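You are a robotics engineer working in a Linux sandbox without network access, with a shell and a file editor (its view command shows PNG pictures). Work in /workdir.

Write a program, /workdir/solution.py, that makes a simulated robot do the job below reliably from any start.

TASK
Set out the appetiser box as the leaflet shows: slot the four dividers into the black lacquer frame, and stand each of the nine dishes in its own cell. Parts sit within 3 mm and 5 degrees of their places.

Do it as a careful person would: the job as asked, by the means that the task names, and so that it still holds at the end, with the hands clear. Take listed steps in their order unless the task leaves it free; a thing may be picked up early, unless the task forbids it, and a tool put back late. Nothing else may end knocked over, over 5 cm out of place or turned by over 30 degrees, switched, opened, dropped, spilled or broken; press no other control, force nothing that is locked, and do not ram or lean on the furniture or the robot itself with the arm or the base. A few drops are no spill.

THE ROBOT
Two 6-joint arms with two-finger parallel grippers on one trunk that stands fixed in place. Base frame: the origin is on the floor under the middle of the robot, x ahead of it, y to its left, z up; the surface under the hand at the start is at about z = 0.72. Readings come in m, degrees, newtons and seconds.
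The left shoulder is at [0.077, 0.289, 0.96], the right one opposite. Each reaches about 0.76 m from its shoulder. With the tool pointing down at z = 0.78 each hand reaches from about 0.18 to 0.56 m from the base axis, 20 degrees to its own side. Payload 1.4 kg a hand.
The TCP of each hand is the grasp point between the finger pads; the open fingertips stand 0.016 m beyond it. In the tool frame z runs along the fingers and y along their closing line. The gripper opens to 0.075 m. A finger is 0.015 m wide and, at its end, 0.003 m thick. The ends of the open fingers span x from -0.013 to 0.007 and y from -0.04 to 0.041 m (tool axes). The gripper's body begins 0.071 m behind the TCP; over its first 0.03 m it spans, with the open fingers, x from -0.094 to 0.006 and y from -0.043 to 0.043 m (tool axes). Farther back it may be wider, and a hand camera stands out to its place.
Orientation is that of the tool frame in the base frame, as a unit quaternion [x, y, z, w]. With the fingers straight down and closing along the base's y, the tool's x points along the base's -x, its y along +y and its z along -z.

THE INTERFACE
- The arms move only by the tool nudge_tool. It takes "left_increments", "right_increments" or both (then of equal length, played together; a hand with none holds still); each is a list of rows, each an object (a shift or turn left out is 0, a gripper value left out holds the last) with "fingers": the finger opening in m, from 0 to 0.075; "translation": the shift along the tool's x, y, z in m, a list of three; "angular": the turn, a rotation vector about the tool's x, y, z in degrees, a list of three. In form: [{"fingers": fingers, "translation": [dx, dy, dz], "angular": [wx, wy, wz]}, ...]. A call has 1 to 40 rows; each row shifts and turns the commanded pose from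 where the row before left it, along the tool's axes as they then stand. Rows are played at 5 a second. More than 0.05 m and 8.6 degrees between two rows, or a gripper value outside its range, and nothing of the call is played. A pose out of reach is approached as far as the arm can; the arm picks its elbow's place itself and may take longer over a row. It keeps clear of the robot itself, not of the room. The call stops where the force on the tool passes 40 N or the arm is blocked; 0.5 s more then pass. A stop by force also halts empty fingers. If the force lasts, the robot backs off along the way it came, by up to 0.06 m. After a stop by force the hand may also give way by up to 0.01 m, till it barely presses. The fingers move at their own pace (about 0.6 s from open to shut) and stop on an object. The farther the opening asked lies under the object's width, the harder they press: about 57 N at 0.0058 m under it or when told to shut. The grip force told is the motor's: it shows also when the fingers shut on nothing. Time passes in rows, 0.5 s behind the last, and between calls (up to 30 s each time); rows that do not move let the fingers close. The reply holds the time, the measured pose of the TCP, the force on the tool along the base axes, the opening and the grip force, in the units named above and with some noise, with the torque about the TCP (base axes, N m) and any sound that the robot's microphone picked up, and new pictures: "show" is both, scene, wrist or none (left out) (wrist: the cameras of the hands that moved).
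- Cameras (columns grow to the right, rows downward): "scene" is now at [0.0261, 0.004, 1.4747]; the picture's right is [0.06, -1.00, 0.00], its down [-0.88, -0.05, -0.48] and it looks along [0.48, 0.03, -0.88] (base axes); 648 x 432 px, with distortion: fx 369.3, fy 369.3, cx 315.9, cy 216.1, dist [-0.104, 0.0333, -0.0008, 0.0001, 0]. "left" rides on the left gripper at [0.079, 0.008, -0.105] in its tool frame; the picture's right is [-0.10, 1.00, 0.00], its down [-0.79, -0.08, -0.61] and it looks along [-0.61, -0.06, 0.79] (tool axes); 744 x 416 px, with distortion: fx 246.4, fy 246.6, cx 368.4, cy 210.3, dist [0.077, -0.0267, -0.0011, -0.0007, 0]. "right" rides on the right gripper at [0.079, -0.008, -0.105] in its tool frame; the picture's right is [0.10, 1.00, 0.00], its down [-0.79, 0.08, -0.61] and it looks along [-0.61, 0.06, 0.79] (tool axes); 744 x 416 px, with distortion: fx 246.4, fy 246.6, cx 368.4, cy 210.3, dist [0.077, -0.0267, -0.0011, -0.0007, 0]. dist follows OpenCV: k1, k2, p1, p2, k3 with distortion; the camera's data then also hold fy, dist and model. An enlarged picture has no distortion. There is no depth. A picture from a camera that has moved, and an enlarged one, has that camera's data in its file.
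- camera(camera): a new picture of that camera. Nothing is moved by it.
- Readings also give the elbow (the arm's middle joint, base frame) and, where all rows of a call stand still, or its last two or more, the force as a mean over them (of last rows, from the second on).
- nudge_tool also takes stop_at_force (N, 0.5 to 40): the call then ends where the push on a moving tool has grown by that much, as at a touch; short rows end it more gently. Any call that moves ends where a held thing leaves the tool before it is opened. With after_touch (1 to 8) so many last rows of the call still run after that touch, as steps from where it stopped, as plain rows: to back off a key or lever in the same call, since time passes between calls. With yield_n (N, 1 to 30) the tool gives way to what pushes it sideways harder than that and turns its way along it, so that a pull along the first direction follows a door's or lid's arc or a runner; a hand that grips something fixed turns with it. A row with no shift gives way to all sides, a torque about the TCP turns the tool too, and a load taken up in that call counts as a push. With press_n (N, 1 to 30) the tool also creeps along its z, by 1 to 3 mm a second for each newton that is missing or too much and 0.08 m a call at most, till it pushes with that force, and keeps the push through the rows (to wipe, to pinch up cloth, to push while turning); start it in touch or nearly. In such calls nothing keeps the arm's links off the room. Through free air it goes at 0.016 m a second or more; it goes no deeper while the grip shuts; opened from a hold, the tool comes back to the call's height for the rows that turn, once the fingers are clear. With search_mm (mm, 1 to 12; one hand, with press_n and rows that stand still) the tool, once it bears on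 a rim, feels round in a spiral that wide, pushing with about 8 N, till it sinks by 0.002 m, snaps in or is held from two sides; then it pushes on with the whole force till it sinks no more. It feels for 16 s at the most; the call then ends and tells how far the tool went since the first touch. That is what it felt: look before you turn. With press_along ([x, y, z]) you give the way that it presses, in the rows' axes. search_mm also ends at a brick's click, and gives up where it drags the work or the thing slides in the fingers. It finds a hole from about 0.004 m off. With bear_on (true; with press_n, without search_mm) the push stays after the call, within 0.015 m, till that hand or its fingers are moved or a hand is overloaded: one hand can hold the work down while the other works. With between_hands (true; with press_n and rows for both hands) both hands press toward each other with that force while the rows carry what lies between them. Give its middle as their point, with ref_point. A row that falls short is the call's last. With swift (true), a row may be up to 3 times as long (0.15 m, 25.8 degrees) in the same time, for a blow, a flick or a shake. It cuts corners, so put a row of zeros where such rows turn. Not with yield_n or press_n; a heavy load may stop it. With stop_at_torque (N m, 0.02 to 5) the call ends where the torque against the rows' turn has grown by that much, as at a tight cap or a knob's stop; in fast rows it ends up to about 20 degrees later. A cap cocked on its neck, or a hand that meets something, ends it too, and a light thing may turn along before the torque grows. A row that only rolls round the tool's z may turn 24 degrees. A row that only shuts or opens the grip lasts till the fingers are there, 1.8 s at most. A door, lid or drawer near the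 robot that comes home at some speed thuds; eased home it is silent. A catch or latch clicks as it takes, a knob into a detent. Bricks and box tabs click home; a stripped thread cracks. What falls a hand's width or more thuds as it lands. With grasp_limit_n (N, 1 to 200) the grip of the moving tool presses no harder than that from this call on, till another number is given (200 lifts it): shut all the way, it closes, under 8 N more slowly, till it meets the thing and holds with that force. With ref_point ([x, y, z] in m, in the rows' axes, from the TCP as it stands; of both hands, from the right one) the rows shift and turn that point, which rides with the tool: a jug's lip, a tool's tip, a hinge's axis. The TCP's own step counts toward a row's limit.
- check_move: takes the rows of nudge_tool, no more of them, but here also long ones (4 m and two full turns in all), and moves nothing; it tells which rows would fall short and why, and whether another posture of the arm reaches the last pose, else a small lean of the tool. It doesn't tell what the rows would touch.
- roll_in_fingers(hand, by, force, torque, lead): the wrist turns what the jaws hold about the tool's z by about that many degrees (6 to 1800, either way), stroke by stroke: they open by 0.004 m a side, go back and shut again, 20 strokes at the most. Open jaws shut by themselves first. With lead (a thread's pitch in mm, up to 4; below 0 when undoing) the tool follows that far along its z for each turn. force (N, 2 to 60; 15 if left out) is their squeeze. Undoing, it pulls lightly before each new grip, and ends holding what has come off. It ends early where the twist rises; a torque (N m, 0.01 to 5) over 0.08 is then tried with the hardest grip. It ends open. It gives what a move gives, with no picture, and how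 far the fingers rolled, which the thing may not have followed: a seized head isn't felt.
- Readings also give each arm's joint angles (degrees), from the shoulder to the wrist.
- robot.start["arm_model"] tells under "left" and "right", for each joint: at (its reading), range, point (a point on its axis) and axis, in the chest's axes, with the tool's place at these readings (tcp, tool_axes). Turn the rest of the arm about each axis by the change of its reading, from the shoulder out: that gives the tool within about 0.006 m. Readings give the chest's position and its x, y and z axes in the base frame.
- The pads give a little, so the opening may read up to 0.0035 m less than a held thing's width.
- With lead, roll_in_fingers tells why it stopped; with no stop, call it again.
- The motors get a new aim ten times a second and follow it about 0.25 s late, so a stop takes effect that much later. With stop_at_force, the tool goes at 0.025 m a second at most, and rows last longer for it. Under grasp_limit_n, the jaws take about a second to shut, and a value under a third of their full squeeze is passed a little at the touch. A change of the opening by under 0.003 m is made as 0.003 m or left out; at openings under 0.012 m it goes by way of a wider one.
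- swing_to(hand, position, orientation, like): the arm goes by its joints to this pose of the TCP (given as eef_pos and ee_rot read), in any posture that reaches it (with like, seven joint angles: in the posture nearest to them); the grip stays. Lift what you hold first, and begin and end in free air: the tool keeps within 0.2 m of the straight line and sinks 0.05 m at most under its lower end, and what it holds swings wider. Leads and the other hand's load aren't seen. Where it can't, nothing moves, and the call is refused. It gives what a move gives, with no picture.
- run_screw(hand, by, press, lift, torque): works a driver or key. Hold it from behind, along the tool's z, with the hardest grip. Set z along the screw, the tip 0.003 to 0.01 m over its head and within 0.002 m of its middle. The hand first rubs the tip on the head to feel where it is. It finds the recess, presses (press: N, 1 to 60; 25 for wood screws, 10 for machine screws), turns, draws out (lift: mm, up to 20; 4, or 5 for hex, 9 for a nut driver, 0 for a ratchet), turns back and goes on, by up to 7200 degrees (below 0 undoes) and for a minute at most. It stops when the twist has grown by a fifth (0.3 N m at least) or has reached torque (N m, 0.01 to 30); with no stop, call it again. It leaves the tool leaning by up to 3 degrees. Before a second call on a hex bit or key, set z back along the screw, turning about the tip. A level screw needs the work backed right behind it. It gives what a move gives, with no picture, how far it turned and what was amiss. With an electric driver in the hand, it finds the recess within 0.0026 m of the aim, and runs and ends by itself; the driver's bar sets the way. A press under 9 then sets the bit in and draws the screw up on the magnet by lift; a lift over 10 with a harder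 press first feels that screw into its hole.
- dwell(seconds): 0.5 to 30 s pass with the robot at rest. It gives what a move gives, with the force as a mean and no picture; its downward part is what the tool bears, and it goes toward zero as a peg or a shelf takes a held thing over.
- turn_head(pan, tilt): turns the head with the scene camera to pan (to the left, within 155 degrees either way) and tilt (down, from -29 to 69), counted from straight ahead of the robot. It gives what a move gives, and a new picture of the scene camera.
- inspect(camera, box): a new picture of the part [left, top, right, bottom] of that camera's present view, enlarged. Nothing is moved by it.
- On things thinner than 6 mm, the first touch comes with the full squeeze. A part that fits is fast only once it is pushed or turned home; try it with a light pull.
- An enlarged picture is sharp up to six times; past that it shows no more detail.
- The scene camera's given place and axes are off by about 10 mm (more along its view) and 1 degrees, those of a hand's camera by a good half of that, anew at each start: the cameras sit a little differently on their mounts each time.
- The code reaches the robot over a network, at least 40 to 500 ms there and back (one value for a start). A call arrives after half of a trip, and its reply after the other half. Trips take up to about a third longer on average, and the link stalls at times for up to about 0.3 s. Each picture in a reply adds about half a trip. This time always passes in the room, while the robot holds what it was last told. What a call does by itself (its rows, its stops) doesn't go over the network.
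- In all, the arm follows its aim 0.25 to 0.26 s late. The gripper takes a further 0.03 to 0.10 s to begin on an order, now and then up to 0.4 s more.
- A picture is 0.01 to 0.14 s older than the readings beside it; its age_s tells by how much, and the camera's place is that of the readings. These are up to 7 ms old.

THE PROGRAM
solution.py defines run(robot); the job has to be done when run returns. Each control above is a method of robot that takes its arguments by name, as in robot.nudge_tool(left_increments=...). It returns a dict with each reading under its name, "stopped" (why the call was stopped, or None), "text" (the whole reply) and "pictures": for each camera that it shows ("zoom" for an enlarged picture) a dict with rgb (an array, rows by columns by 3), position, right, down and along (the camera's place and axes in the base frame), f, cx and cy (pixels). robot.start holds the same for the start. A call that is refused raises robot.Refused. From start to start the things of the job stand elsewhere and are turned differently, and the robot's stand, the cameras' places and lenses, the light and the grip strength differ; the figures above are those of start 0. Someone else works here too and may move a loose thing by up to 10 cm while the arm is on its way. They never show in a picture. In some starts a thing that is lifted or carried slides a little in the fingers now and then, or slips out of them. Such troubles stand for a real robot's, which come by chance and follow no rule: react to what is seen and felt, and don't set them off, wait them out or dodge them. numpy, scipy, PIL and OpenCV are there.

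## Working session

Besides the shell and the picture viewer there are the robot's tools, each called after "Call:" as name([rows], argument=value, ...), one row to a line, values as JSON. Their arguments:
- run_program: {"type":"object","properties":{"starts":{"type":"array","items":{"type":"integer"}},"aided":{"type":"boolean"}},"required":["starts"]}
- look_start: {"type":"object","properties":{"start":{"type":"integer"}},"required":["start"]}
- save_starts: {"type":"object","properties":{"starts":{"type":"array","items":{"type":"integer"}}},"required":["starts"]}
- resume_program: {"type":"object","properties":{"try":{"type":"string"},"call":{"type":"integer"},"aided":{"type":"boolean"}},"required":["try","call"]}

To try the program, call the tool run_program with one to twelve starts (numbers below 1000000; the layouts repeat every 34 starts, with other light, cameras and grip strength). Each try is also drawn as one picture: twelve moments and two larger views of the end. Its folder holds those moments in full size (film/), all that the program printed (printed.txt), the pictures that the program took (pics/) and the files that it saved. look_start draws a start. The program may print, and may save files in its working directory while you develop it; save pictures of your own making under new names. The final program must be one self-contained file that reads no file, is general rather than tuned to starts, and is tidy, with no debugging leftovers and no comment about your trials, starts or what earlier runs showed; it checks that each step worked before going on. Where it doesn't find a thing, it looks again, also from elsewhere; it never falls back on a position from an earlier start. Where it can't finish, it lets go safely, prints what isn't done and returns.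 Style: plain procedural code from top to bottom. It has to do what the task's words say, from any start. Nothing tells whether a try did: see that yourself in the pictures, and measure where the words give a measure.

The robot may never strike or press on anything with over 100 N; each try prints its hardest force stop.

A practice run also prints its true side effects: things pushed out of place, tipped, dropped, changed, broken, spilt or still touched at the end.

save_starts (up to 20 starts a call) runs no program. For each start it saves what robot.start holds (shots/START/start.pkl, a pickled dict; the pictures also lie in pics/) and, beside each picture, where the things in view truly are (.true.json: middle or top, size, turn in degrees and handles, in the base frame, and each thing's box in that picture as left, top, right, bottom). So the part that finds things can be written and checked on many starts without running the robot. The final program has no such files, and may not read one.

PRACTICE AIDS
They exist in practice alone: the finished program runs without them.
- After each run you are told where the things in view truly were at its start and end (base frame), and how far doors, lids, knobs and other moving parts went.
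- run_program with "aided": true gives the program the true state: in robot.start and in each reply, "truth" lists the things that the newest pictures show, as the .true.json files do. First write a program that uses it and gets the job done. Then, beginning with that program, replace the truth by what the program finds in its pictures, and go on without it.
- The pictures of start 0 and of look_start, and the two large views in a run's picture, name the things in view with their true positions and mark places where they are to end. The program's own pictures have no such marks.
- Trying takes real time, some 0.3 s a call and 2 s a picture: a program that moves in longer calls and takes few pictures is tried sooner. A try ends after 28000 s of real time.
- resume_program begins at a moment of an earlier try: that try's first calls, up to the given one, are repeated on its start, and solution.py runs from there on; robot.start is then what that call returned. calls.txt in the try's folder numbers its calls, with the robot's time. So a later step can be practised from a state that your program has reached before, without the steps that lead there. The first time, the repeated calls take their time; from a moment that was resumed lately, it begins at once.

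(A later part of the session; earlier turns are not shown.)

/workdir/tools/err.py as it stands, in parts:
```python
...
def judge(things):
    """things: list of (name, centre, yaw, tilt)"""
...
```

Call:
run_program(starts=[229,230,231,232,233,234,235,236,237,238,239,240])

```text
start 229: the program ran to its end; ended at 1021 s after 654 calls; force stops 0; side effects: none; picture: runs/053_start229/film.png
truly, at the start (base frame, m): lacquer frame middle [0.616, 0.119, 0.735], turned 92.0 degrees; red divider middle [0.49, 0.498, 0.735], turned 0.0 degrees; pale divider middle [0.49, 0.446, 0.735], turned 0.0 degrees; red divider middle [0.49, 0.394, 0.735], turned 0.0 degrees; pale divider middle [0.49, 0.342, 0.735], turned 0.0 degrees; edamame dish middle [0.645, -0.301, 0.742], turned 8.0 degrees; tofu dish middle [0.736, -0.123, 0.742], turned -20.0 degrees; pumpkin dish middle [0.381, 0.253, 0.742], turned 154.0 degrees; black bean dish middle [0.446, -0.022, 0.742], turned 78.0 degrees; radish dish middle [0.306, -0.252, 0.742], turned -28.0 degrees; roe dish middle [0.6, -0.127, 0.742], turned 103.0 degrees; omelette dish middle [0.329, -0.056, 0.742], turned 2.0 degrees; cucumber dish middle [0.34, 0.073, 0.742], turned -176.0 degrees; plum dish middle [0.55, -0.321, 0.742], turned -80.0 degrees; lantern leaflet middle [0.43, -0.661, 0.873], turned 0.0 degrees; grooved post middle [0.602, -0.84, 0.842], turned 0.0 degrees
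truly, at the end (base frame, m): lacquer frame middle [0.382, -0.011, 0.735], turned 90.0 degrees; red divider middle [0.345, -0.011, 0.739], turned -90.0 degrees; pale divider middle [0.382, 0.025, 0.739], turned 0.0 degrees; red divider middle [0.419, -0.011, 0.739], turned -90.0 degrees; pale divider middle [0.382, -0.048, 0.739], turned 0.0 degrees; edamame dish middle [0.454, 0.062, 0.75], turned 52.0 degrees; tofu dish middle [0.456, -0.011, 0.75], turned 2.0 degrees; pumpkin dish middle [0.456, -0.085, 0.75], turned 119.0 degrees; black bean dish middle [0.381, 0.061, 0.75], turned 91.0 degrees; radish dish middle [0.382, -0.012, 0.75], turned 3.0 degrees; roe dish middle [0.383, -0.085, 0.75], turned 118.0 degrees; omelette dish middle [0.307, 0.062, 0.75], turned 16.0 degrees; cucumber dish middle [0.309, -0.011, 0.75], turned 171.0 degrees; plum dish middle [0.309, -0.086, 0.75], turned -38.0 degrees; lantern leaflet middle [0.43, -0.661, 0.873], turned 0.0 degrees
The four dividers are in and the nine dishes stand in their cells.

start 230: the program ran to its end; ended at 765 s after 589 calls; force stops 0; side effects: none; picture: runs/053_start230/film.png
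truly, at the start (base frame, m): lacquer frame middle [0.563, 0.09, 0.735], turned 177.0 degrees; red divider middle [0.44, 0.448, 0.735], turned 0.0 degrees; pale divider middle [0.44, 0.396, 0.735], turned 0.0 degrees; red divider middle [0.44, 0.344, 0.735], turned 0.0 degrees; pale divider middle [0.44, 0.292, 0.735], turned 0.0 degrees; edamame dish middle [0.341, -0.094, 0.742], turned -168.0 degrees; tofu dish middle [0.605, -0.103, 0.742], turned 158.0 degrees; pumpkin dish middle [0.256, -0.115, 0.742], turned 58.0 degrees; black bean dish middle [0.521, -0.091, 0.742], turned -170.0 degrees; radish dish middle [0.506, -0.253, 0.742], turned -119.0 degrees; roe dish middle [0.304, -0.277, 0.742], turned -76.0 degrees; omelette dish middle [0.362, -0.187, 0.742], turned -70.0 degrees; cucumber dish middle [0.433, -0.091, 0.742], turned 45.0 degrees; plum dish middle [0.398, -0.351, 0.742], turned 95.0 degrees
truly, at the end (base frame, m): lacquer frame middle [0.367, 0.003, 0.735], turned -178.0 degrees; red divider middle [0.33, 0.002, 0.739], turned -88.0 degrees; pale divider middle [0.366, 0.039, 0.739], turned 2.0 degrees; red divider middle [0.404, 0.004, 0.739], turned -88.0 degrees; pale divider middle [0.368, -0.034, 0.739], turned 2.0 degrees; edamame dish middle [0.439, 0.079, 0.75], turned -163.0 degrees; tofu dish middle [0.44, 0.005, 0.75], turned 179.0 degrees; pumpkin dish middle [0.443, -0.068, 0.75], turned 46.0 degrees; black bean dish middle [0.365, 0.077, 0.75], turned -143.0 degrees; radish dish middle [0.368, 0.003, 0.75], turned -80.0 degrees; roe dish middle [0.37, -0.07, 0.75], turned -54.0 degrees; omelette dish middle [0.293, 0.074, 0.75], turned -31.0 degrees; cucumber dish middle [0.294, 0.0, 0.75], turned 63.0 degrees; plum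 dish middle [0.297, -0.073, 0.75], turned 147.0 degrees; lantern leaflet middle [0.38, -0.711, 0.873], turned 0.0 degrees
The four dividers are in and the nine dishes stand in their cells.

start 231: the program ran to its end; ended at 1068 s after 622 calls; force stops 0; side effects: none; picture: runs/053_start231/film.png
truly, at the start (base frame, m): lacquer frame middle [0.641, 0.041, 0.735], turned -6.0 degrees; red divider middle [0.54, 0.398, 0.735], turned 0.0 degrees; pale divider middle [0.54, 0.346, 0.735], turned 0.0 degrees; red divider middle [0.54, 0.294, 0.735], turned 0.0 degrees; pale divider middle [0.54, 0.242, 0.735], turned 0.0 degrees; edamame dish middle [0.594, -0.43, 0.742], turned 106.0 degrees; tofu dish middle [0.404, -0.115, 0.742], turned 0.0 degrees; pumpkin dish middle [0.716, -0.207, 0.742], turned 61.0 degrees; black bean dish middle [0.435, 0.152, 0.742], turned -141.0 degrees; radish dish middle [0.499, -0.284, 0.742], turned -7.0 degrees; roe dish middle [0.452, -0.038, 0.742], turned -59.0 degrees; omelette dish middle [0.399, -0.221, 0.742], turned -44.0 degrees; cucumber dish middle [0.624, -0.137, 0.742], turned 70.0 degrees; plum dish middle [0.681, -0.292, 0.742], turned 102.0 degrees; lantern leaflet middle [0.48, -0.761, 0.873], turned 0.0 degrees
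truly, at the end (base frame, m): lacquer frame middle [0.423, -0.02, 0.735], turned 1.0 degrees; red divider middle [0.387, -0.021, 0.739], turned -89.0 degrees; pale divider middle [0.423, 0.017, 0.739], turned 1.0 degrees; red divider middle [0.46, -0.019, 0.739], turned -89.0 degrees; pale divider middle [0.424, -0.057, 0.739], turned 1.0 degrees; edamame dish middle [0.494, 0.055, 0.75], turned 160.0 degrees; tofu dish middle [0.496, -0.019, 0.75], turned 5.0 degrees; pumpkin dish middle [0.499, -0.092, 0.75], turned 60.0 degrees; black bean dish middle [0.423, 0.054, 0.75], turned -155.0 degrees; radish dish middle [0.424, -0.02, 0.75], turned 29.0 degrees; roe dish middle [0.424, -0.092, 0.75], turned -63.0 degrees; omelette dish middle [0.35, 0.053, 0.75], turned -6.0 degrees; cucumber dish middle [0.35, -0.021, 0.75], turned 99.0 degrees; plum dish middle [0.352, -0.095, 0.75], turned 137.0 degrees; lantern leaflet middle [0.48, -0.761, 0.873], turned 0.0 degrees
The four dividers are in and the nine dishes stand in their cells.

start 232: the program ran to its end; ended at 822 s after 588 calls; force stops 0; side effects: none; picture: runs/053_start232/film.png
truly, at the start (base frame, m): lacquer frame middle [0.544, 0.016, 0.735], turned 13.0 degrees; red divider middle [0.44, 0.348, 0.735], turned 0.0 degrees; pale divider middle [0.44, 0.296, 0.735], turned 0.0 degrees; red divider middle [0.44, 0.244, 0.735], turned 0.0 degrees; pale divider middle [0.44, 0.192, 0.735], turned 0.0 degrees; edamame dish middle [0.526, -0.41, 0.742], turned -136.0 degrees; tofu dish middle [0.368, -0.307, 0.742], turned -143.0 degrees; pumpkin dish middle [0.321, -0.159, 0.742], turned -98.0 degrees; black bean dish middle [0.478, -0.182, 0.742], turned 76.0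 degrees; radish dish middle [0.317, -0.399, 0.742], turned 125.0 degrees; roe dish middle [0.6, -0.203, 0.742], turned -179.0 degrees; omelette dish middle [0.264, -0.313, 0.742], turned 90.0 degrees; cucumber dish middle [0.272, -0.059, 0.742], turned -73.0 degrees; plum dish middle [0.621, -0.326, 0.742], turned -104.0 degrees
truly, at the end (base frame, m): lacquer frame middle [0.382, -0.002, 0.735], turned -2.0 degrees; red divider middle [0.345, -0.001, 0.739], turned -92.0 degrees; pale divider middle [0.383, 0.034, 0.739], turned -2.0 degrees; red divider middle [0.419, -0.003, 0.739], turned -92.0 degrees; pale divider middle [0.381, -0.039, 0.739], turned -2.0 degrees; edamame dish middle [0.457, 0.069, 0.75], turned -81.0 degrees; tofu dish middle [0.454, -0.004, 0.75], turned -106.0 degrees; pumpkin dish middle [0.454, -0.077, 0.75], turned -107.0 degrees; black bean dish middle [0.384, 0.071, 0.75], turned 109.0 degrees; radish dish middle [0.383, -0.002, 0.75], turned -172.0 degrees; roe dish middle [0.381, -0.075, 0.75], turned -154.0 degrees; omelette dish middle [0.312, 0.074, 0.75], turned -143.0 degrees; cucumber dish middle [0.31, 0.0, 0.75], turned -72.0 degrees; plum dish middle [0.306, -0.072, 0.75], turned -59.0 degrees; lantern leaflet middle [0.38, -0.811, 0.873], turned 0.0 degrees; sushi boat leaflet middle [0.43, 0.791, 0.873], turned 180.0 degrees
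Setback: the omelette dish has gone from under the hand
The four dividers are in and the nine dishes stand in their cells.

start 233: the program ran to its end; ended at 924 s after 664 calls; force stops 0; side effects: none; picture: runs/053_start233/film.png
truly, at the start (base frame, m): lacquer frame middle [0.536, 0.098, 0.735], turned -106.0 degrees; red divider middle [0.44, 0.448, 0.735], turned 0.0 degrees; pale divider middle [0.44, 0.396, 0.735], turned 0.0 degrees; red divider middle [0.44, 0.344, 0.735], turned 0.0 degrees; pale divider middle [0.44, 0.292, 0.735], turned 0.0 degrees; edamame dish middle [0.436, -0.194, 0.742], turned 132.0 degrees; tofu dish middle [0.461, -0.284, 0.742], turned -172.0 degrees; pumpkin dish middle [0.383, -0.104, 0.742], turned -24.0 degrees; black bean dish middle [0.618, -0.153, 0.742], turned -101.0 degrees; radish dish middle [0.377, -0.33, 0.742], turned -56.0 degrees; roe dish middle [0.296, -0.265, 0.742], turned -99.0 degrees; omelette dish middle [0.332, 0.122, 0.742], turned -70.0 degrees; cucumber dish middle [0.524, -0.104, 0.742], turned 134.0 degrees; plum dish middle [0.269, -0.116, 0.742], turned -177.0 degrees
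truly, at the end (base frame, m): lacquer frame middle [0.359, 0.027, 0.735], turned -88.0 degrees; red divider middle [0.322, 0.026, 0.739], turned -88.0 degrees; pale divider middle [0.357, 0.063, 0.739], turned 2.0 degrees; red divider middle [0.395, 0.028, 0.739], turned -88.0 degrees; pale divider middle [0.36, -0.01, 0.739], turned 2.0 degrees; edamame dish middle [0.43, 0.102, 0.75], turned 164.0 degrees; tofu dish middle [0.433, 0.028, 0.75], turned -132.0 degrees; pumpkin dish middle [0.435, -0.045, 0.75], turned -20.0 degrees; black bean dish middle [0.358, 0.1, 0.75], turned -63.0 degrees; radish dish middle [0.36, 0.027, 0.75], turned -3.0 degrees; roe dish middle [0.362, -0.046, 0.75], turned -77.0 degrees; omelette dish middle [0.283, 0.098, 0.75], turned -77.0 degrees; cucumber dish middle [0.284, 0.025, 0.75], turned 166.0 degrees; plum dish middle [0.288, -0.049, 0.75], turned -169.0 degrees; lantern leaflet middle [0.38, -0.711, 0.873], turned 0.0 degrees
The four dividers are in and the nine dishes stand in their cells.

start 234: the program ran to its end; ended at 816 s after 604 calls; force stops 0; side effects: none; picture: runs/053_start234/film.png
truly, at the start (base frame, m): lacquer frame middle [0.601, -0.033, 0.735], turned -62.0 degrees; red divider middle [0.49, 0.348, 0.735], turned 0.0 degrees; pale divider middle [0.49, 0.296, 0.735], turned 0.0 degrees; red divider middle [0.49, 0.244, 0.735], turned 0.0 degrees; pale divider middle [0.49, 0.192, 0.735], turned 0.0 degrees; edamame dish middle [0.706, -0.313, 0.742], turned -93.0 degrees; tofu dish middle [0.484, -0.46, 0.742], turned -140.0 degrees; pumpkin dish middle [0.386, -0.172, 0.742], turned 99.0 degrees; black bean dish middle [0.524, -0.277, 0.742], turned 67.0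 degrees; radish dish middle [0.322, -0.41, 0.742], turned 140.0 degrees; roe dish middle [0.348, -0.07, 0.742], turned 14.0 degrees; omelette dish middle [0.391, -0.267, 0.742], turned -47.0 degrees; cucumber dish middle [0.352, 0.108, 0.742], turned 28.0 degrees; plum dish middle [0.62, -0.363, 0.742], turned 167.0 degrees
truly, at the end (base frame, m): lacquer frame middle [0.4, -0.011, 0.735], turned -89.0 degrees; red divider middle [0.363, -0.011, 0.739], turned -89.0 degrees; pale divider middle [0.399, 0.025, 0.739], turned 1.0 degrees; red divider middle [0.436, -0.011, 0.739], turned -89.0 degrees; pale divider middle [0.4, -0.048, 0.739], turned 1.0 degrees; edamame dish middle [0.471, 0.063, 0.75], turned -60.0 degrees; tofu dish middle [0.473, -0.01, 0.75], turned -84.0 degrees; pumpkin dish middle [0.474, -0.084, 0.75], turned 85.0 degrees; black bean dish middle [0.399, 0.061, 0.75], turned 112.0 degrees; radish dish middle [0.4, -0.011, 0.75], turned -157.0 degrees; roe dish middle [0.401, -0.085, 0.75], turned 8.0 degrees; omelette dish middle [0.326, 0.061, 0.75], turned 0.0 degrees; cucumber dish middle [0.327, -0.013, 0.75], turned 12.0 degrees; plum dish middle [0.326, -0.086, 0.75], turned -148.0 degrees
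The four dividers are in and the nine dishes stand in their cells.

start 235: the program ran to its end; ended at 787 s after 586 calls; force stops 0; side effects: none; picture: runs/053_start235/film.png
truly, at the start (base frame, m): lacquer frame middle [0.431, 0.113, 0.735], turned -84.0 degrees; red divider middle [0.39, 0.448, 0.735], turned 0.0 degrees; pale divider middle [0.39, 0.396, 0.735], turned 0.0 degrees; red divider middle [0.39, 0.344, 0.735], turned 0.0 degrees; pale divider middle [0.39, 0.292, 0.735], turned 0.0 degrees; edamame dish middle [0.232, -0.356, 0.742], turned -41.0 degrees; tofu dish middle [0.47, -0.347, 0.742], turned -117.0 degrees; pumpkin dish middle [0.358, -0.241, 0.742], turned 111.0 degrees; black bean dish middle [0.427, -0.081, 0.742], turned -111.0 degrees; radish dish middle [0.337, -0.138, 0.742], turned 16.0 degrees; roe dish middle [0.547, -0.087, 0.742], turned 22.0 degrees; omelette dish middle [0.456, -0.246, 0.742], turned 33.0 degrees; cucumber dish middle [0.557, -0.195, 0.742], turned 179.0 degrees; plum dish middle [0.238, -0.036, 0.742], turned -44.0 degrees
truly, at the end (base frame, m): lacquer frame middle [0.422, 0.021, 0.735], turned -89.0 degrees; red divider middle [0.385, 0.02, 0.739], turned -89.0 degrees; pale divider middle [0.422, 0.057, 0.739], turned 1.0 degrees; red divider middle [0.459, 0.021, 0.739], turned -89.0 degrees; pale divider middle [0.423, -0.016, 0.739], turned 1.0 degrees; edamame dish middle [0.494, 0.094, 0.75], turned -50.0 degrees; tofu dish middle [0.496, 0.021, 0.75], turned -73.0 degrees; pumpkin dish middle [0.496, -0.053, 0.75], turned 130.0 degrees; black bean dish middle [0.421, 0.093, 0.75], turned -85.0 degrees; radish dish middle [0.422, 0.022, 0.75], turned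 29.0 degrees; roe dish middle [0.423, -0.053, 0.75], turned 33.0 degrees; omelette dish middle [0.349, 0.094, 0.75], turned 80.0 degrees; cucumber dish middle [0.349, 0.019, 0.75], turned -144.0 degrees; plum dish middle [0.35, -0.054, 0.75], turned -60.0 degrees; lantern leaflet middle [0.33, -0.711, 0.873], turned 0.0 degrees
Setback: the black bean dish has gone from under the hand
The four dividers are in and the nine dishes stand in their cells.

start 236: the program ran to its end; ended at 868 s after 622 calls; force stops 0; side effects: none; picture: runs/053_start236/film.png
truly, at the start (base frame, m): lacquer frame middle [0.58, 0.071, 0.735], turned -92.0 degrees; red divider middle [0.49, 0.398, 0.735], turned 0.0 degrees; pale divider middle [0.49, 0.346, 0.735], turned 0.0 degrees; red divider middle [0.49, 0.294, 0.735], turned 0.0 degrees; pale divider middle [0.49, 0.242, 0.735], turned 0.0 degrees; edamame dish middle [0.518, -0.229, 0.742], turned -21.0 degrees; tofu dish middle [0.663, -0.316, 0.742], turned -99.0 degrees; pumpkin dish middle [0.361, 0.164, 0.742], turned -11.0 degrees; black bean dish middle [0.5, -0.138, 0.742], turned -159.0 degrees; radish dish middle [0.339, -0.058, 0.742], turned -17.0 degrees; roe dish middle [0.326, -0.329, 0.742], turned -22.0 degrees; omelette dish middle [0.368, -0.148, 0.742], turned 79.0 degrees; cucumber dish middle [0.61, -0.11, 0.742], turned -60.0 degrees; plum dish middle [0.61, -0.408, 0.742], turned -163.0 degrees; sushi boat leaflet middle [0.48, 0.841, 0.873], turned 180.0 degrees
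truly, at the end (base frame, m): lacquer frame middle [0.367, -0.006, 0.735], turned -90.0 degrees; red divider middle [0.331, -0.006, 0.739], turned -90.0 degrees; pale divider middle [0.368, 0.031, 0.739], turned 0.0 degrees; red divider middle [0.404, -0.006, 0.739], turned -90.0 degrees; pale divider middle [0.368, -0.042, 0.739], turned 0.0 degrees; edamame dish middle [0.441, 0.067, 0.75], turned 13.0 degrees; tofu dish middle [0.441, -0.006, 0.75], turned -60.0 degrees; pumpkin dish middle [0.441, -0.079, 0.75], turned -32.0 degrees; black bean dish middle [0.367, 0.068, 0.75], turned -120.0 degrees; radish dish middle [0.368, -0.006, 0.75], turned -14.0 degrees; roe dish middle [0.368, -0.079, 0.75], turned 19.0 degrees; omelette dish middle [0.295, 0.069, 0.75], turned 111.0 degrees; cucumber dish middle [0.294, -0.007, 0.75], turned -29.0 degrees; plum dish middle [0.293, -0.08, 0.75], turned -109.0 degrees; lantern leaflet middle [0.43, -0.761, 0.873], turned 0.0 degrees
Setback: the black bean dish has gone from under the hand
The four dividers are in and the nine dishes stand in their cells.

start 237: the program ran to its end; ended at 789 s after 608 calls; force stops 0; side effects: none; picture: runs/053_start237/film.png
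truly, at the start (base frame, m): lacquer frame middle [0.531, 0.071, 0.735], turned -87.0 degrees; red divider middle [0.44, 0.398, 0.735], turned 0.0 degrees; pale divider middle [0.44, 0.346, 0.735], turned 0.0 degrees; red divider middle [0.44, 0.294, 0.735], turned 0.0 degrees; pale divider middle [0.44, 0.242, 0.735], turned 0.0 degrees; edamame dish middle [0.617, -0.16, 0.742], turned 42.0 degrees; tofu dish middle [0.599, -0.272, 0.742], turned -158.0 degrees; pumpkin dish middle [0.294, 0.178, 0.742], turned -136.0 degrees; black bean dish middle [0.489, -0.241, 0.742], turned 47.0 degrees; radish dish middle [0.288, -0.301, 0.742], turned 109.0 degrees; roe dish middle [0.395, -0.175, 0.742], turned -152.0 degrees; omelette dish middle [0.35, -0.007, 0.742], turned -29.0 degrees; cucumber dish middle [0.267, -0.115, 0.742], turned 178.0 degrees; plum dish middle [0.444, -0.369, 0.742], turned 175.0 degrees
truly, at the end (base frame, m): lacquer frame middle [0.381, 0.009, 0.735], turned -94.0 degrees; red divider middle [0.344, 0.011, 0.739], turned -93.0 degrees; pale divider middle [0.382, 0.045, 0.739], turned -4.0 degrees; red divider middle [0.417, 0.007, 0.739], turned -93.0 degrees; pale divider middle [0.378, -0.028, 0.739], turned -4.0 degrees; edamame dish middle [0.457, 0.077, 0.75], turned 71.0 degrees; tofu dish middle [0.454, 0.003, 0.75], turned -124.0 degrees; pumpkin dish middle [0.449, -0.068, 0.75], turned -123.0 degrees; black bean dish middle [0.387, 0.082, 0.75], turned 88.0 degrees; radish dish middle [0.381, 0.011, 0.75], turned 122.0 degrees; roe dish middle [0.377, -0.064, 0.75], turned -136.0 degrees; omelette dish middle [0.312, 0.086, 0.75], turned -18.0 degrees; cucumber dish middle [0.308, 0.013, 0.75], turned -156.0 degrees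; plum dish middle [0.304, -0.06, 0.75], turned -131.0 degrees; lantern leaflet middle [0.38, -0.761, 0.873], turned 0.0 degrees
Setback: the cucumber dish has gone from under the hand
Setback: the edamame dish is not between the fingers
The four dividers are in and the nine dishes stand in their cells.

start 238: the program ran to its end; ended at 816 s after 604 calls; force stops 0; side effects: none; picture: runs/053_start238/film.png
truly, at the start (base frame, m): lacquer frame middle [0.568, 0.118, 0.735], turned -61.0 degrees; red divider middle [0.44, 0.448, 0.735], turned 0.0 degrees; pale divider middle [0.44, 0.396, 0.735], turned 0.0 degrees; red divider middle [0.44, 0.344, 0.735], turned 0.0 degrees; pale divider middle [0.44, 0.292, 0.735], turned 0.0 degrees; edamame dish middle [0.352, 0.022, 0.742], turned 22.0 degrees; tofu dish middle [0.521, -0.239, 0.742], turned 68.0 degrees; pumpkin dish middle [0.528, -0.114, 0.742], turned 108.0 degrees; black bean dish middle [0.702, -0.133, 0.742], turned -114.0 degrees; radish dish middle [0.349, -0.197, 0.742], turned 91.0 degrees; roe dish middle [0.553, -0.362, 0.742], turned -81.0 degrees; omelette dish middle [0.36, 0.1, 0.742], turned 174.0 degrees; cucumber dish middle [0.264, -0.071, 0.742], turned 132.0 degrees; plum dish middle [0.419, -0.106, 0.742], turned 139.0 degrees
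truly, at the end (base frame, m): lacquer frame middle [0.437, -0.027, 0.735], turned -90.0 degrees; red divider middle [0.4, -0.027, 0.739], turned -90.0 degrees; pale divider middle [0.438, 0.009, 0.739], turned 0.0 degrees; red divider middle [0.474, -0.027, 0.739], turned -90.0 degrees; pale divider middle [0.437, -0.064, 0.739], turned 0.0 degrees; edamame dish middle [0.511, 0.045, 0.75], turned 36.0 degrees; tofu dish middle [0.511, -0.028, 0.75], turned 92.0 degrees; pumpkin dish middle [0.511, -0.101, 0.75], turned 110.0 degrees; black bean dish middle [0.437, 0.047, 0.75], turned -76.0 degrees; radish dish middle [0.437, -0.028, 0.75], turned 108.0 degrees; roe dish middle [0.437, -0.101, 0.75], turned -45.0 degrees; omelette dish middle [0.364, 0.047, 0.75], turned 168.0 degrees; cucumber dish middle [0.364, -0.028, 0.75], turned 125.0 degrees; plum dish middle [0.364, -0.101, 0.75], turned 145.0 degrees; lantern leaflet middle [0.38, -0.711, 0.873], turned 0.0 degrees
The four dividers are in and the nine dishes stand in their cells.

start 239: the program ran to its end; ended at 1018 s after 737 calls; force stops 0; side effects: none; picture: runs/053_start239/film.png
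truly, at the start (base frame, m): lacquer frame middle [0.523, 0.086, 0.735], turned -88.0 degrees; red divider middle [0.44, 0.398, 0.735], turned 0.0 degrees; pale divider middle [0.44, 0.346, 0.735], turned 0.0 degrees; red divider middle [0.44, 0.294, 0.735], turned 0.0 degrees; pale divider middle [0.44, 0.242, 0.735], turned 0.0 degrees; edamame dish middle [0.355, -0.204, 0.742], turned -170.0 degrees; tofu dish middle [0.502, -0.107, 0.742], turned -43.0 degrees; pumpkin dish middle [0.262, -0.279, 0.742], turned 180.0 degrees; black bean dish middle [0.383, -0.301, 0.742], turned 89.0 degrees; radish dish middle [0.273, 0.121, 0.742], turned -146.0 degrees; roe dish middle [0.659, -0.328, 0.742], turned 44.0 degrees; omelette dish middle [0.277, -0.029, 0.742], turned 149.0 degrees; cucumber dish middle [0.275, -0.204, 0.742], turned 78.0 degrees; plum dish middle [0.535, -0.461, 0.742], turned -143.0 degrees
truly, at the end (base frame, m): lacquer frame middle [0.366, -0.018, 0.735], turned -89.0 degrees; red divider middle [0.329, -0.018, 0.739], turned -89.0 degrees; pale divider middle [0.365, 0.019, 0.739], turned 1.0 degrees; red divider middle [0.402, -0.018, 0.739], turned -89.0 degrees; pale divider middle [0.366, -0.055, 0.739], turned 1.0 degrees; edamame dish middle [0.438, 0.056, 0.75], turned -147.0 degrees; tofu dish middle [0.44, -0.018, 0.75], turned -29.0 degrees; pumpkin dish middle [0.44, -0.091, 0.75], turned -107.0 degrees; black bean dish middle [0.365, 0.055, 0.75], turned 138.0 degrees; radish dish middle [0.366, -0.018, 0.75], turned -149.0 degrees; roe dish middle [0.366, -0.091, 0.75], turned 80.0 degrees; omelette dish middle [0.292, 0.056, 0.75], turned 157.0 degrees; cucumber dish middle [0.291, -0.019, 0.75], turned 85.0 degrees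; plum dish middle [0.293, -0.092, 0.75], turned -83.0 degrees; lantern leaflet middle [0.38, -0.761, 0.873], turned 0.0 degrees
Setback: stopped in row 6 (right hand): the held thing left the tool; the commanded pose is now the measured one
Setback: the radish dish is not between the fingers
Setback: the radish dish has gone from under the hand
The four dividers are in and the nine dishes stand in their cells.

start 240: the program ran to its end; ended at 888 s after 591 calls; force stops 0; side effects: none; picture: runs/053_start240/film.png
truly, at the start (base frame, m): lacquer frame middle [0.45, -0.031, 0.735], turned -86.0 degrees; red divider middle [0.39, 0.298, 0.735], turned 0.0 degrees; pale divider middle [0.39, 0.246, 0.735], turned 0.0 degrees; red divider middle [0.39, 0.194, 0.735], turned 0.0 degrees; pale divider middle [0.39, 0.142, 0.735], turned 0.0 degrees; edamame dish middle [0.608, -0.341, 0.742], turned 167.0 degrees; tofu dish middle [0.505, -0.355, 0.742], turned 154.0 degrees; pumpkin dish middle [0.486, -0.21, 0.742], turned 71.0 degrees; black bean dish middle [0.386, -0.283, 0.742], turned 103.0 degrees; radish dish middle [0.342, -0.369, 0.742], turned 106.0 degrees; roe dish middle [0.247, -0.154, 0.742], turned 110.0 degrees; omelette dish middle [0.231, -0.393, 0.742], turned 145.0 degrees; cucumber dish middle [0.257, -0.299, 0.742], turned -105.0 degrees; plum dish middle [0.336, -0.497, 0.742], turned -51.0 degrees
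truly, at the end (base frame, m): lacquer frame middle [0.426, -0.041, 0.735], turned -92.0 degrees; red divider middle [0.389, -0.04, 0.739], turned -92.0 degrees; pale divider middle [0.427, -0.004, 0.739], turned -2.0 degrees; red divider middle [0.463, -0.042, 0.739], turned -92.0 degrees; pale divider middle [0.425, -0.077, 0.739], turned -2.0 degrees; edamame dish middle [0.501, 0.031, 0.75], turned -153.0 degrees; tofu dish middle [0.499, -0.044, 0.75], turned -168.0 degrees; pumpkin dish middle [0.497, -0.116, 0.75], turned 92.0 degrees; black bean dish middle [0.429, 0.033, 0.75], turned 142.0 degrees; radish dish middle [0.427, -0.04, 0.75], turned 156.0 degrees; roe dish middle [0.425, -0.114, 0.75], turned 69.0 degrees; omelette dish middle [0.354, 0.035, 0.75], turned -78.0 degrees; cucumber dish middle [0.352, -0.038, 0.75], turned -123.0 degrees; plum dish middle [0.351, -0.112, 0.75], turned 18.0 degrees; sushi boat leaflet middle [0.38, 0.741, 0.873], turned 180.0 degrees
Setback: the red divider is not where it was
The four dividers are in and the nine dishes stand in their cells.
```

```bash
cd /workdir && cp solution.py final_v1.py && cat > tools/j.py <<'E'
import sys,numpy as np
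sys.path.insert(0,'/workdir/tools'); from err import judge,NAMES
for l in sys.stdin:
    v=[float(x) for x in l.replace('|',' ').split()]
    if not v: continue
    assert len(v)==34,len(v)
    t=[(n,[v[1+3*i]/1e3,v[2+3*i]/1e3,0.739],v[3+3*i],0) for i,n in enumerate(['lacquer frame']+2*['red divider','pale divider'])]
    t+=[(n+' dish',[v[16+2*i]/1e3,v[17+2*i]/1e3,0.75],0,0) for i,n in enumerate(NAMES)]
    print(int(v[0]),judge(t).split('| tilt')[0])
E
python3 tools/j.py <<'E'
229 382 -11 90 345 -11 -90 382 25 0 419 -11 -90 382 -48 0 | 454 62 456 -11 456 -85 381 61 382 -12 383 -85 307 62 309 -11 309 -86
230 367 3 -178 330 2 -88 366 39 2 404 4 -88 368 -34 2 | 439 79 440 5 443 -68 365 77 368 3 370 -70 293 74 294 0 297 -73
231 423 -20 1 387 -21 -89 423 17 1 460 -19 -89 424 -57 1 | 494 55 496 -19 499 -92 423 54 424 -20 424 -92 350 53 350 -21 352 -95
232 382 -2 -2 345 -1 -92 383 34 -2 419 -3 -92 381 -39 -2 | 457 69 454 -4 454 -77 384 71 383 -2 381 -75 312 74 310 0 306 -72
233 359 27 -88 322 26 -88 357 63 2 395 28 -88 360 -10 2 | 430 102 433 28 435 -45 358 100 360 27 362 -46 283 98 284 25 288 -49
234 400 -11 -89 363 -11 -89 399 25 1 436 -11 -89 400 -48 1 | 471 63 473 -10 474 -84 399 61 400 -11 401 -85 326 61 327 -13 326 -86
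235 422 21 -89 385 20 -89 422 57 1 459 21 -89 423 -16 1 | 494 94 496 21 496 -53 421 93 422 22 423 -53 349 94 349 19 350 -54
236 367 -6 -90 331 -6 -90 368 31 0 404 -6 -90 368 -42 0 | 441 67 441 -6 441 -79 367 68 368 -6 368 -79 295 69 294 -7 293 -80
237 381 9 -94 344 11 -93 382 45 -4 417 7 -93 378 -28 -4 | 457 77 454 3 449 -68 387 82 381 11 377 -64 312 86 308 13 304 -60
238 437 -27 -90 400 -27 -90 438 9 0 474 -27 -90 437 -64 0 | 511 45 511 -28 511 -101 437 47 437 -28 437 -101 364 47 364 -28 364 -101
239 366 -18 -89 329 -18 -89 365 19 1 402 -18 -89 366 -55 1 | 438 56 440 -18 440 -91 365 55 366 -18 366 -91 292 56 291 -19 293 -92
240 426 -41 -92 389 -40 -92 427 -4 -2 463 -42 -92 425 -77 -2 | 501 31 499 -44 497 -116 429 33 427 -40 425 -114 354 35 352 -38 351 -112
E
df -h /workdir | tail -1
```

```text
229 dish max 1.7 (omelette) mean 1.2 | 4 bars max 0.7 mm 0 deg 
230 dish max 1.9 (omelette) mean 0.9 | 4 bars max 0.7 mm 0 deg 
231 dish max 1.9 (omelette) mean 1.1 | 4 bars max 0.8 mm 0 deg 
232 dish max 1.6 (roe) mean 1.1 | 4 bars max 0.7 mm 0 deg 
233 dish max 1.8 (cucumber) mean 1.0 | 4 bars max 1.0 mm 0 deg 
234 dish max 2.0 (plum) mean 0.9 | 4 bars max 0.9 mm 0 deg 
235 dish max 2.0 (pumpkin) mean 1.2 | 4 bars max 0.9 mm 0 deg 
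236 dish max 2.1 (omelette) mean 1.0 | 4 bars max 1.2 mm 0 deg 
237 dish max 2.3 (edamame) mean 1.4 | 4 bars max 1.7 mm 1 deg 
238 dish max 1.5 (edamame) mean 0.9 | 4 bars max 1.2 mm 0 deg 
239 dish max 2.0 (omelette) mean 1.1 | 4 bars max 0.9 mm 0 deg 
240 dish max 1.6 (roe) mean 1.1 | 4 bars max 0.7 mm 0 deg 
/dev/vda        252G  8.4G   73G  11% /
```

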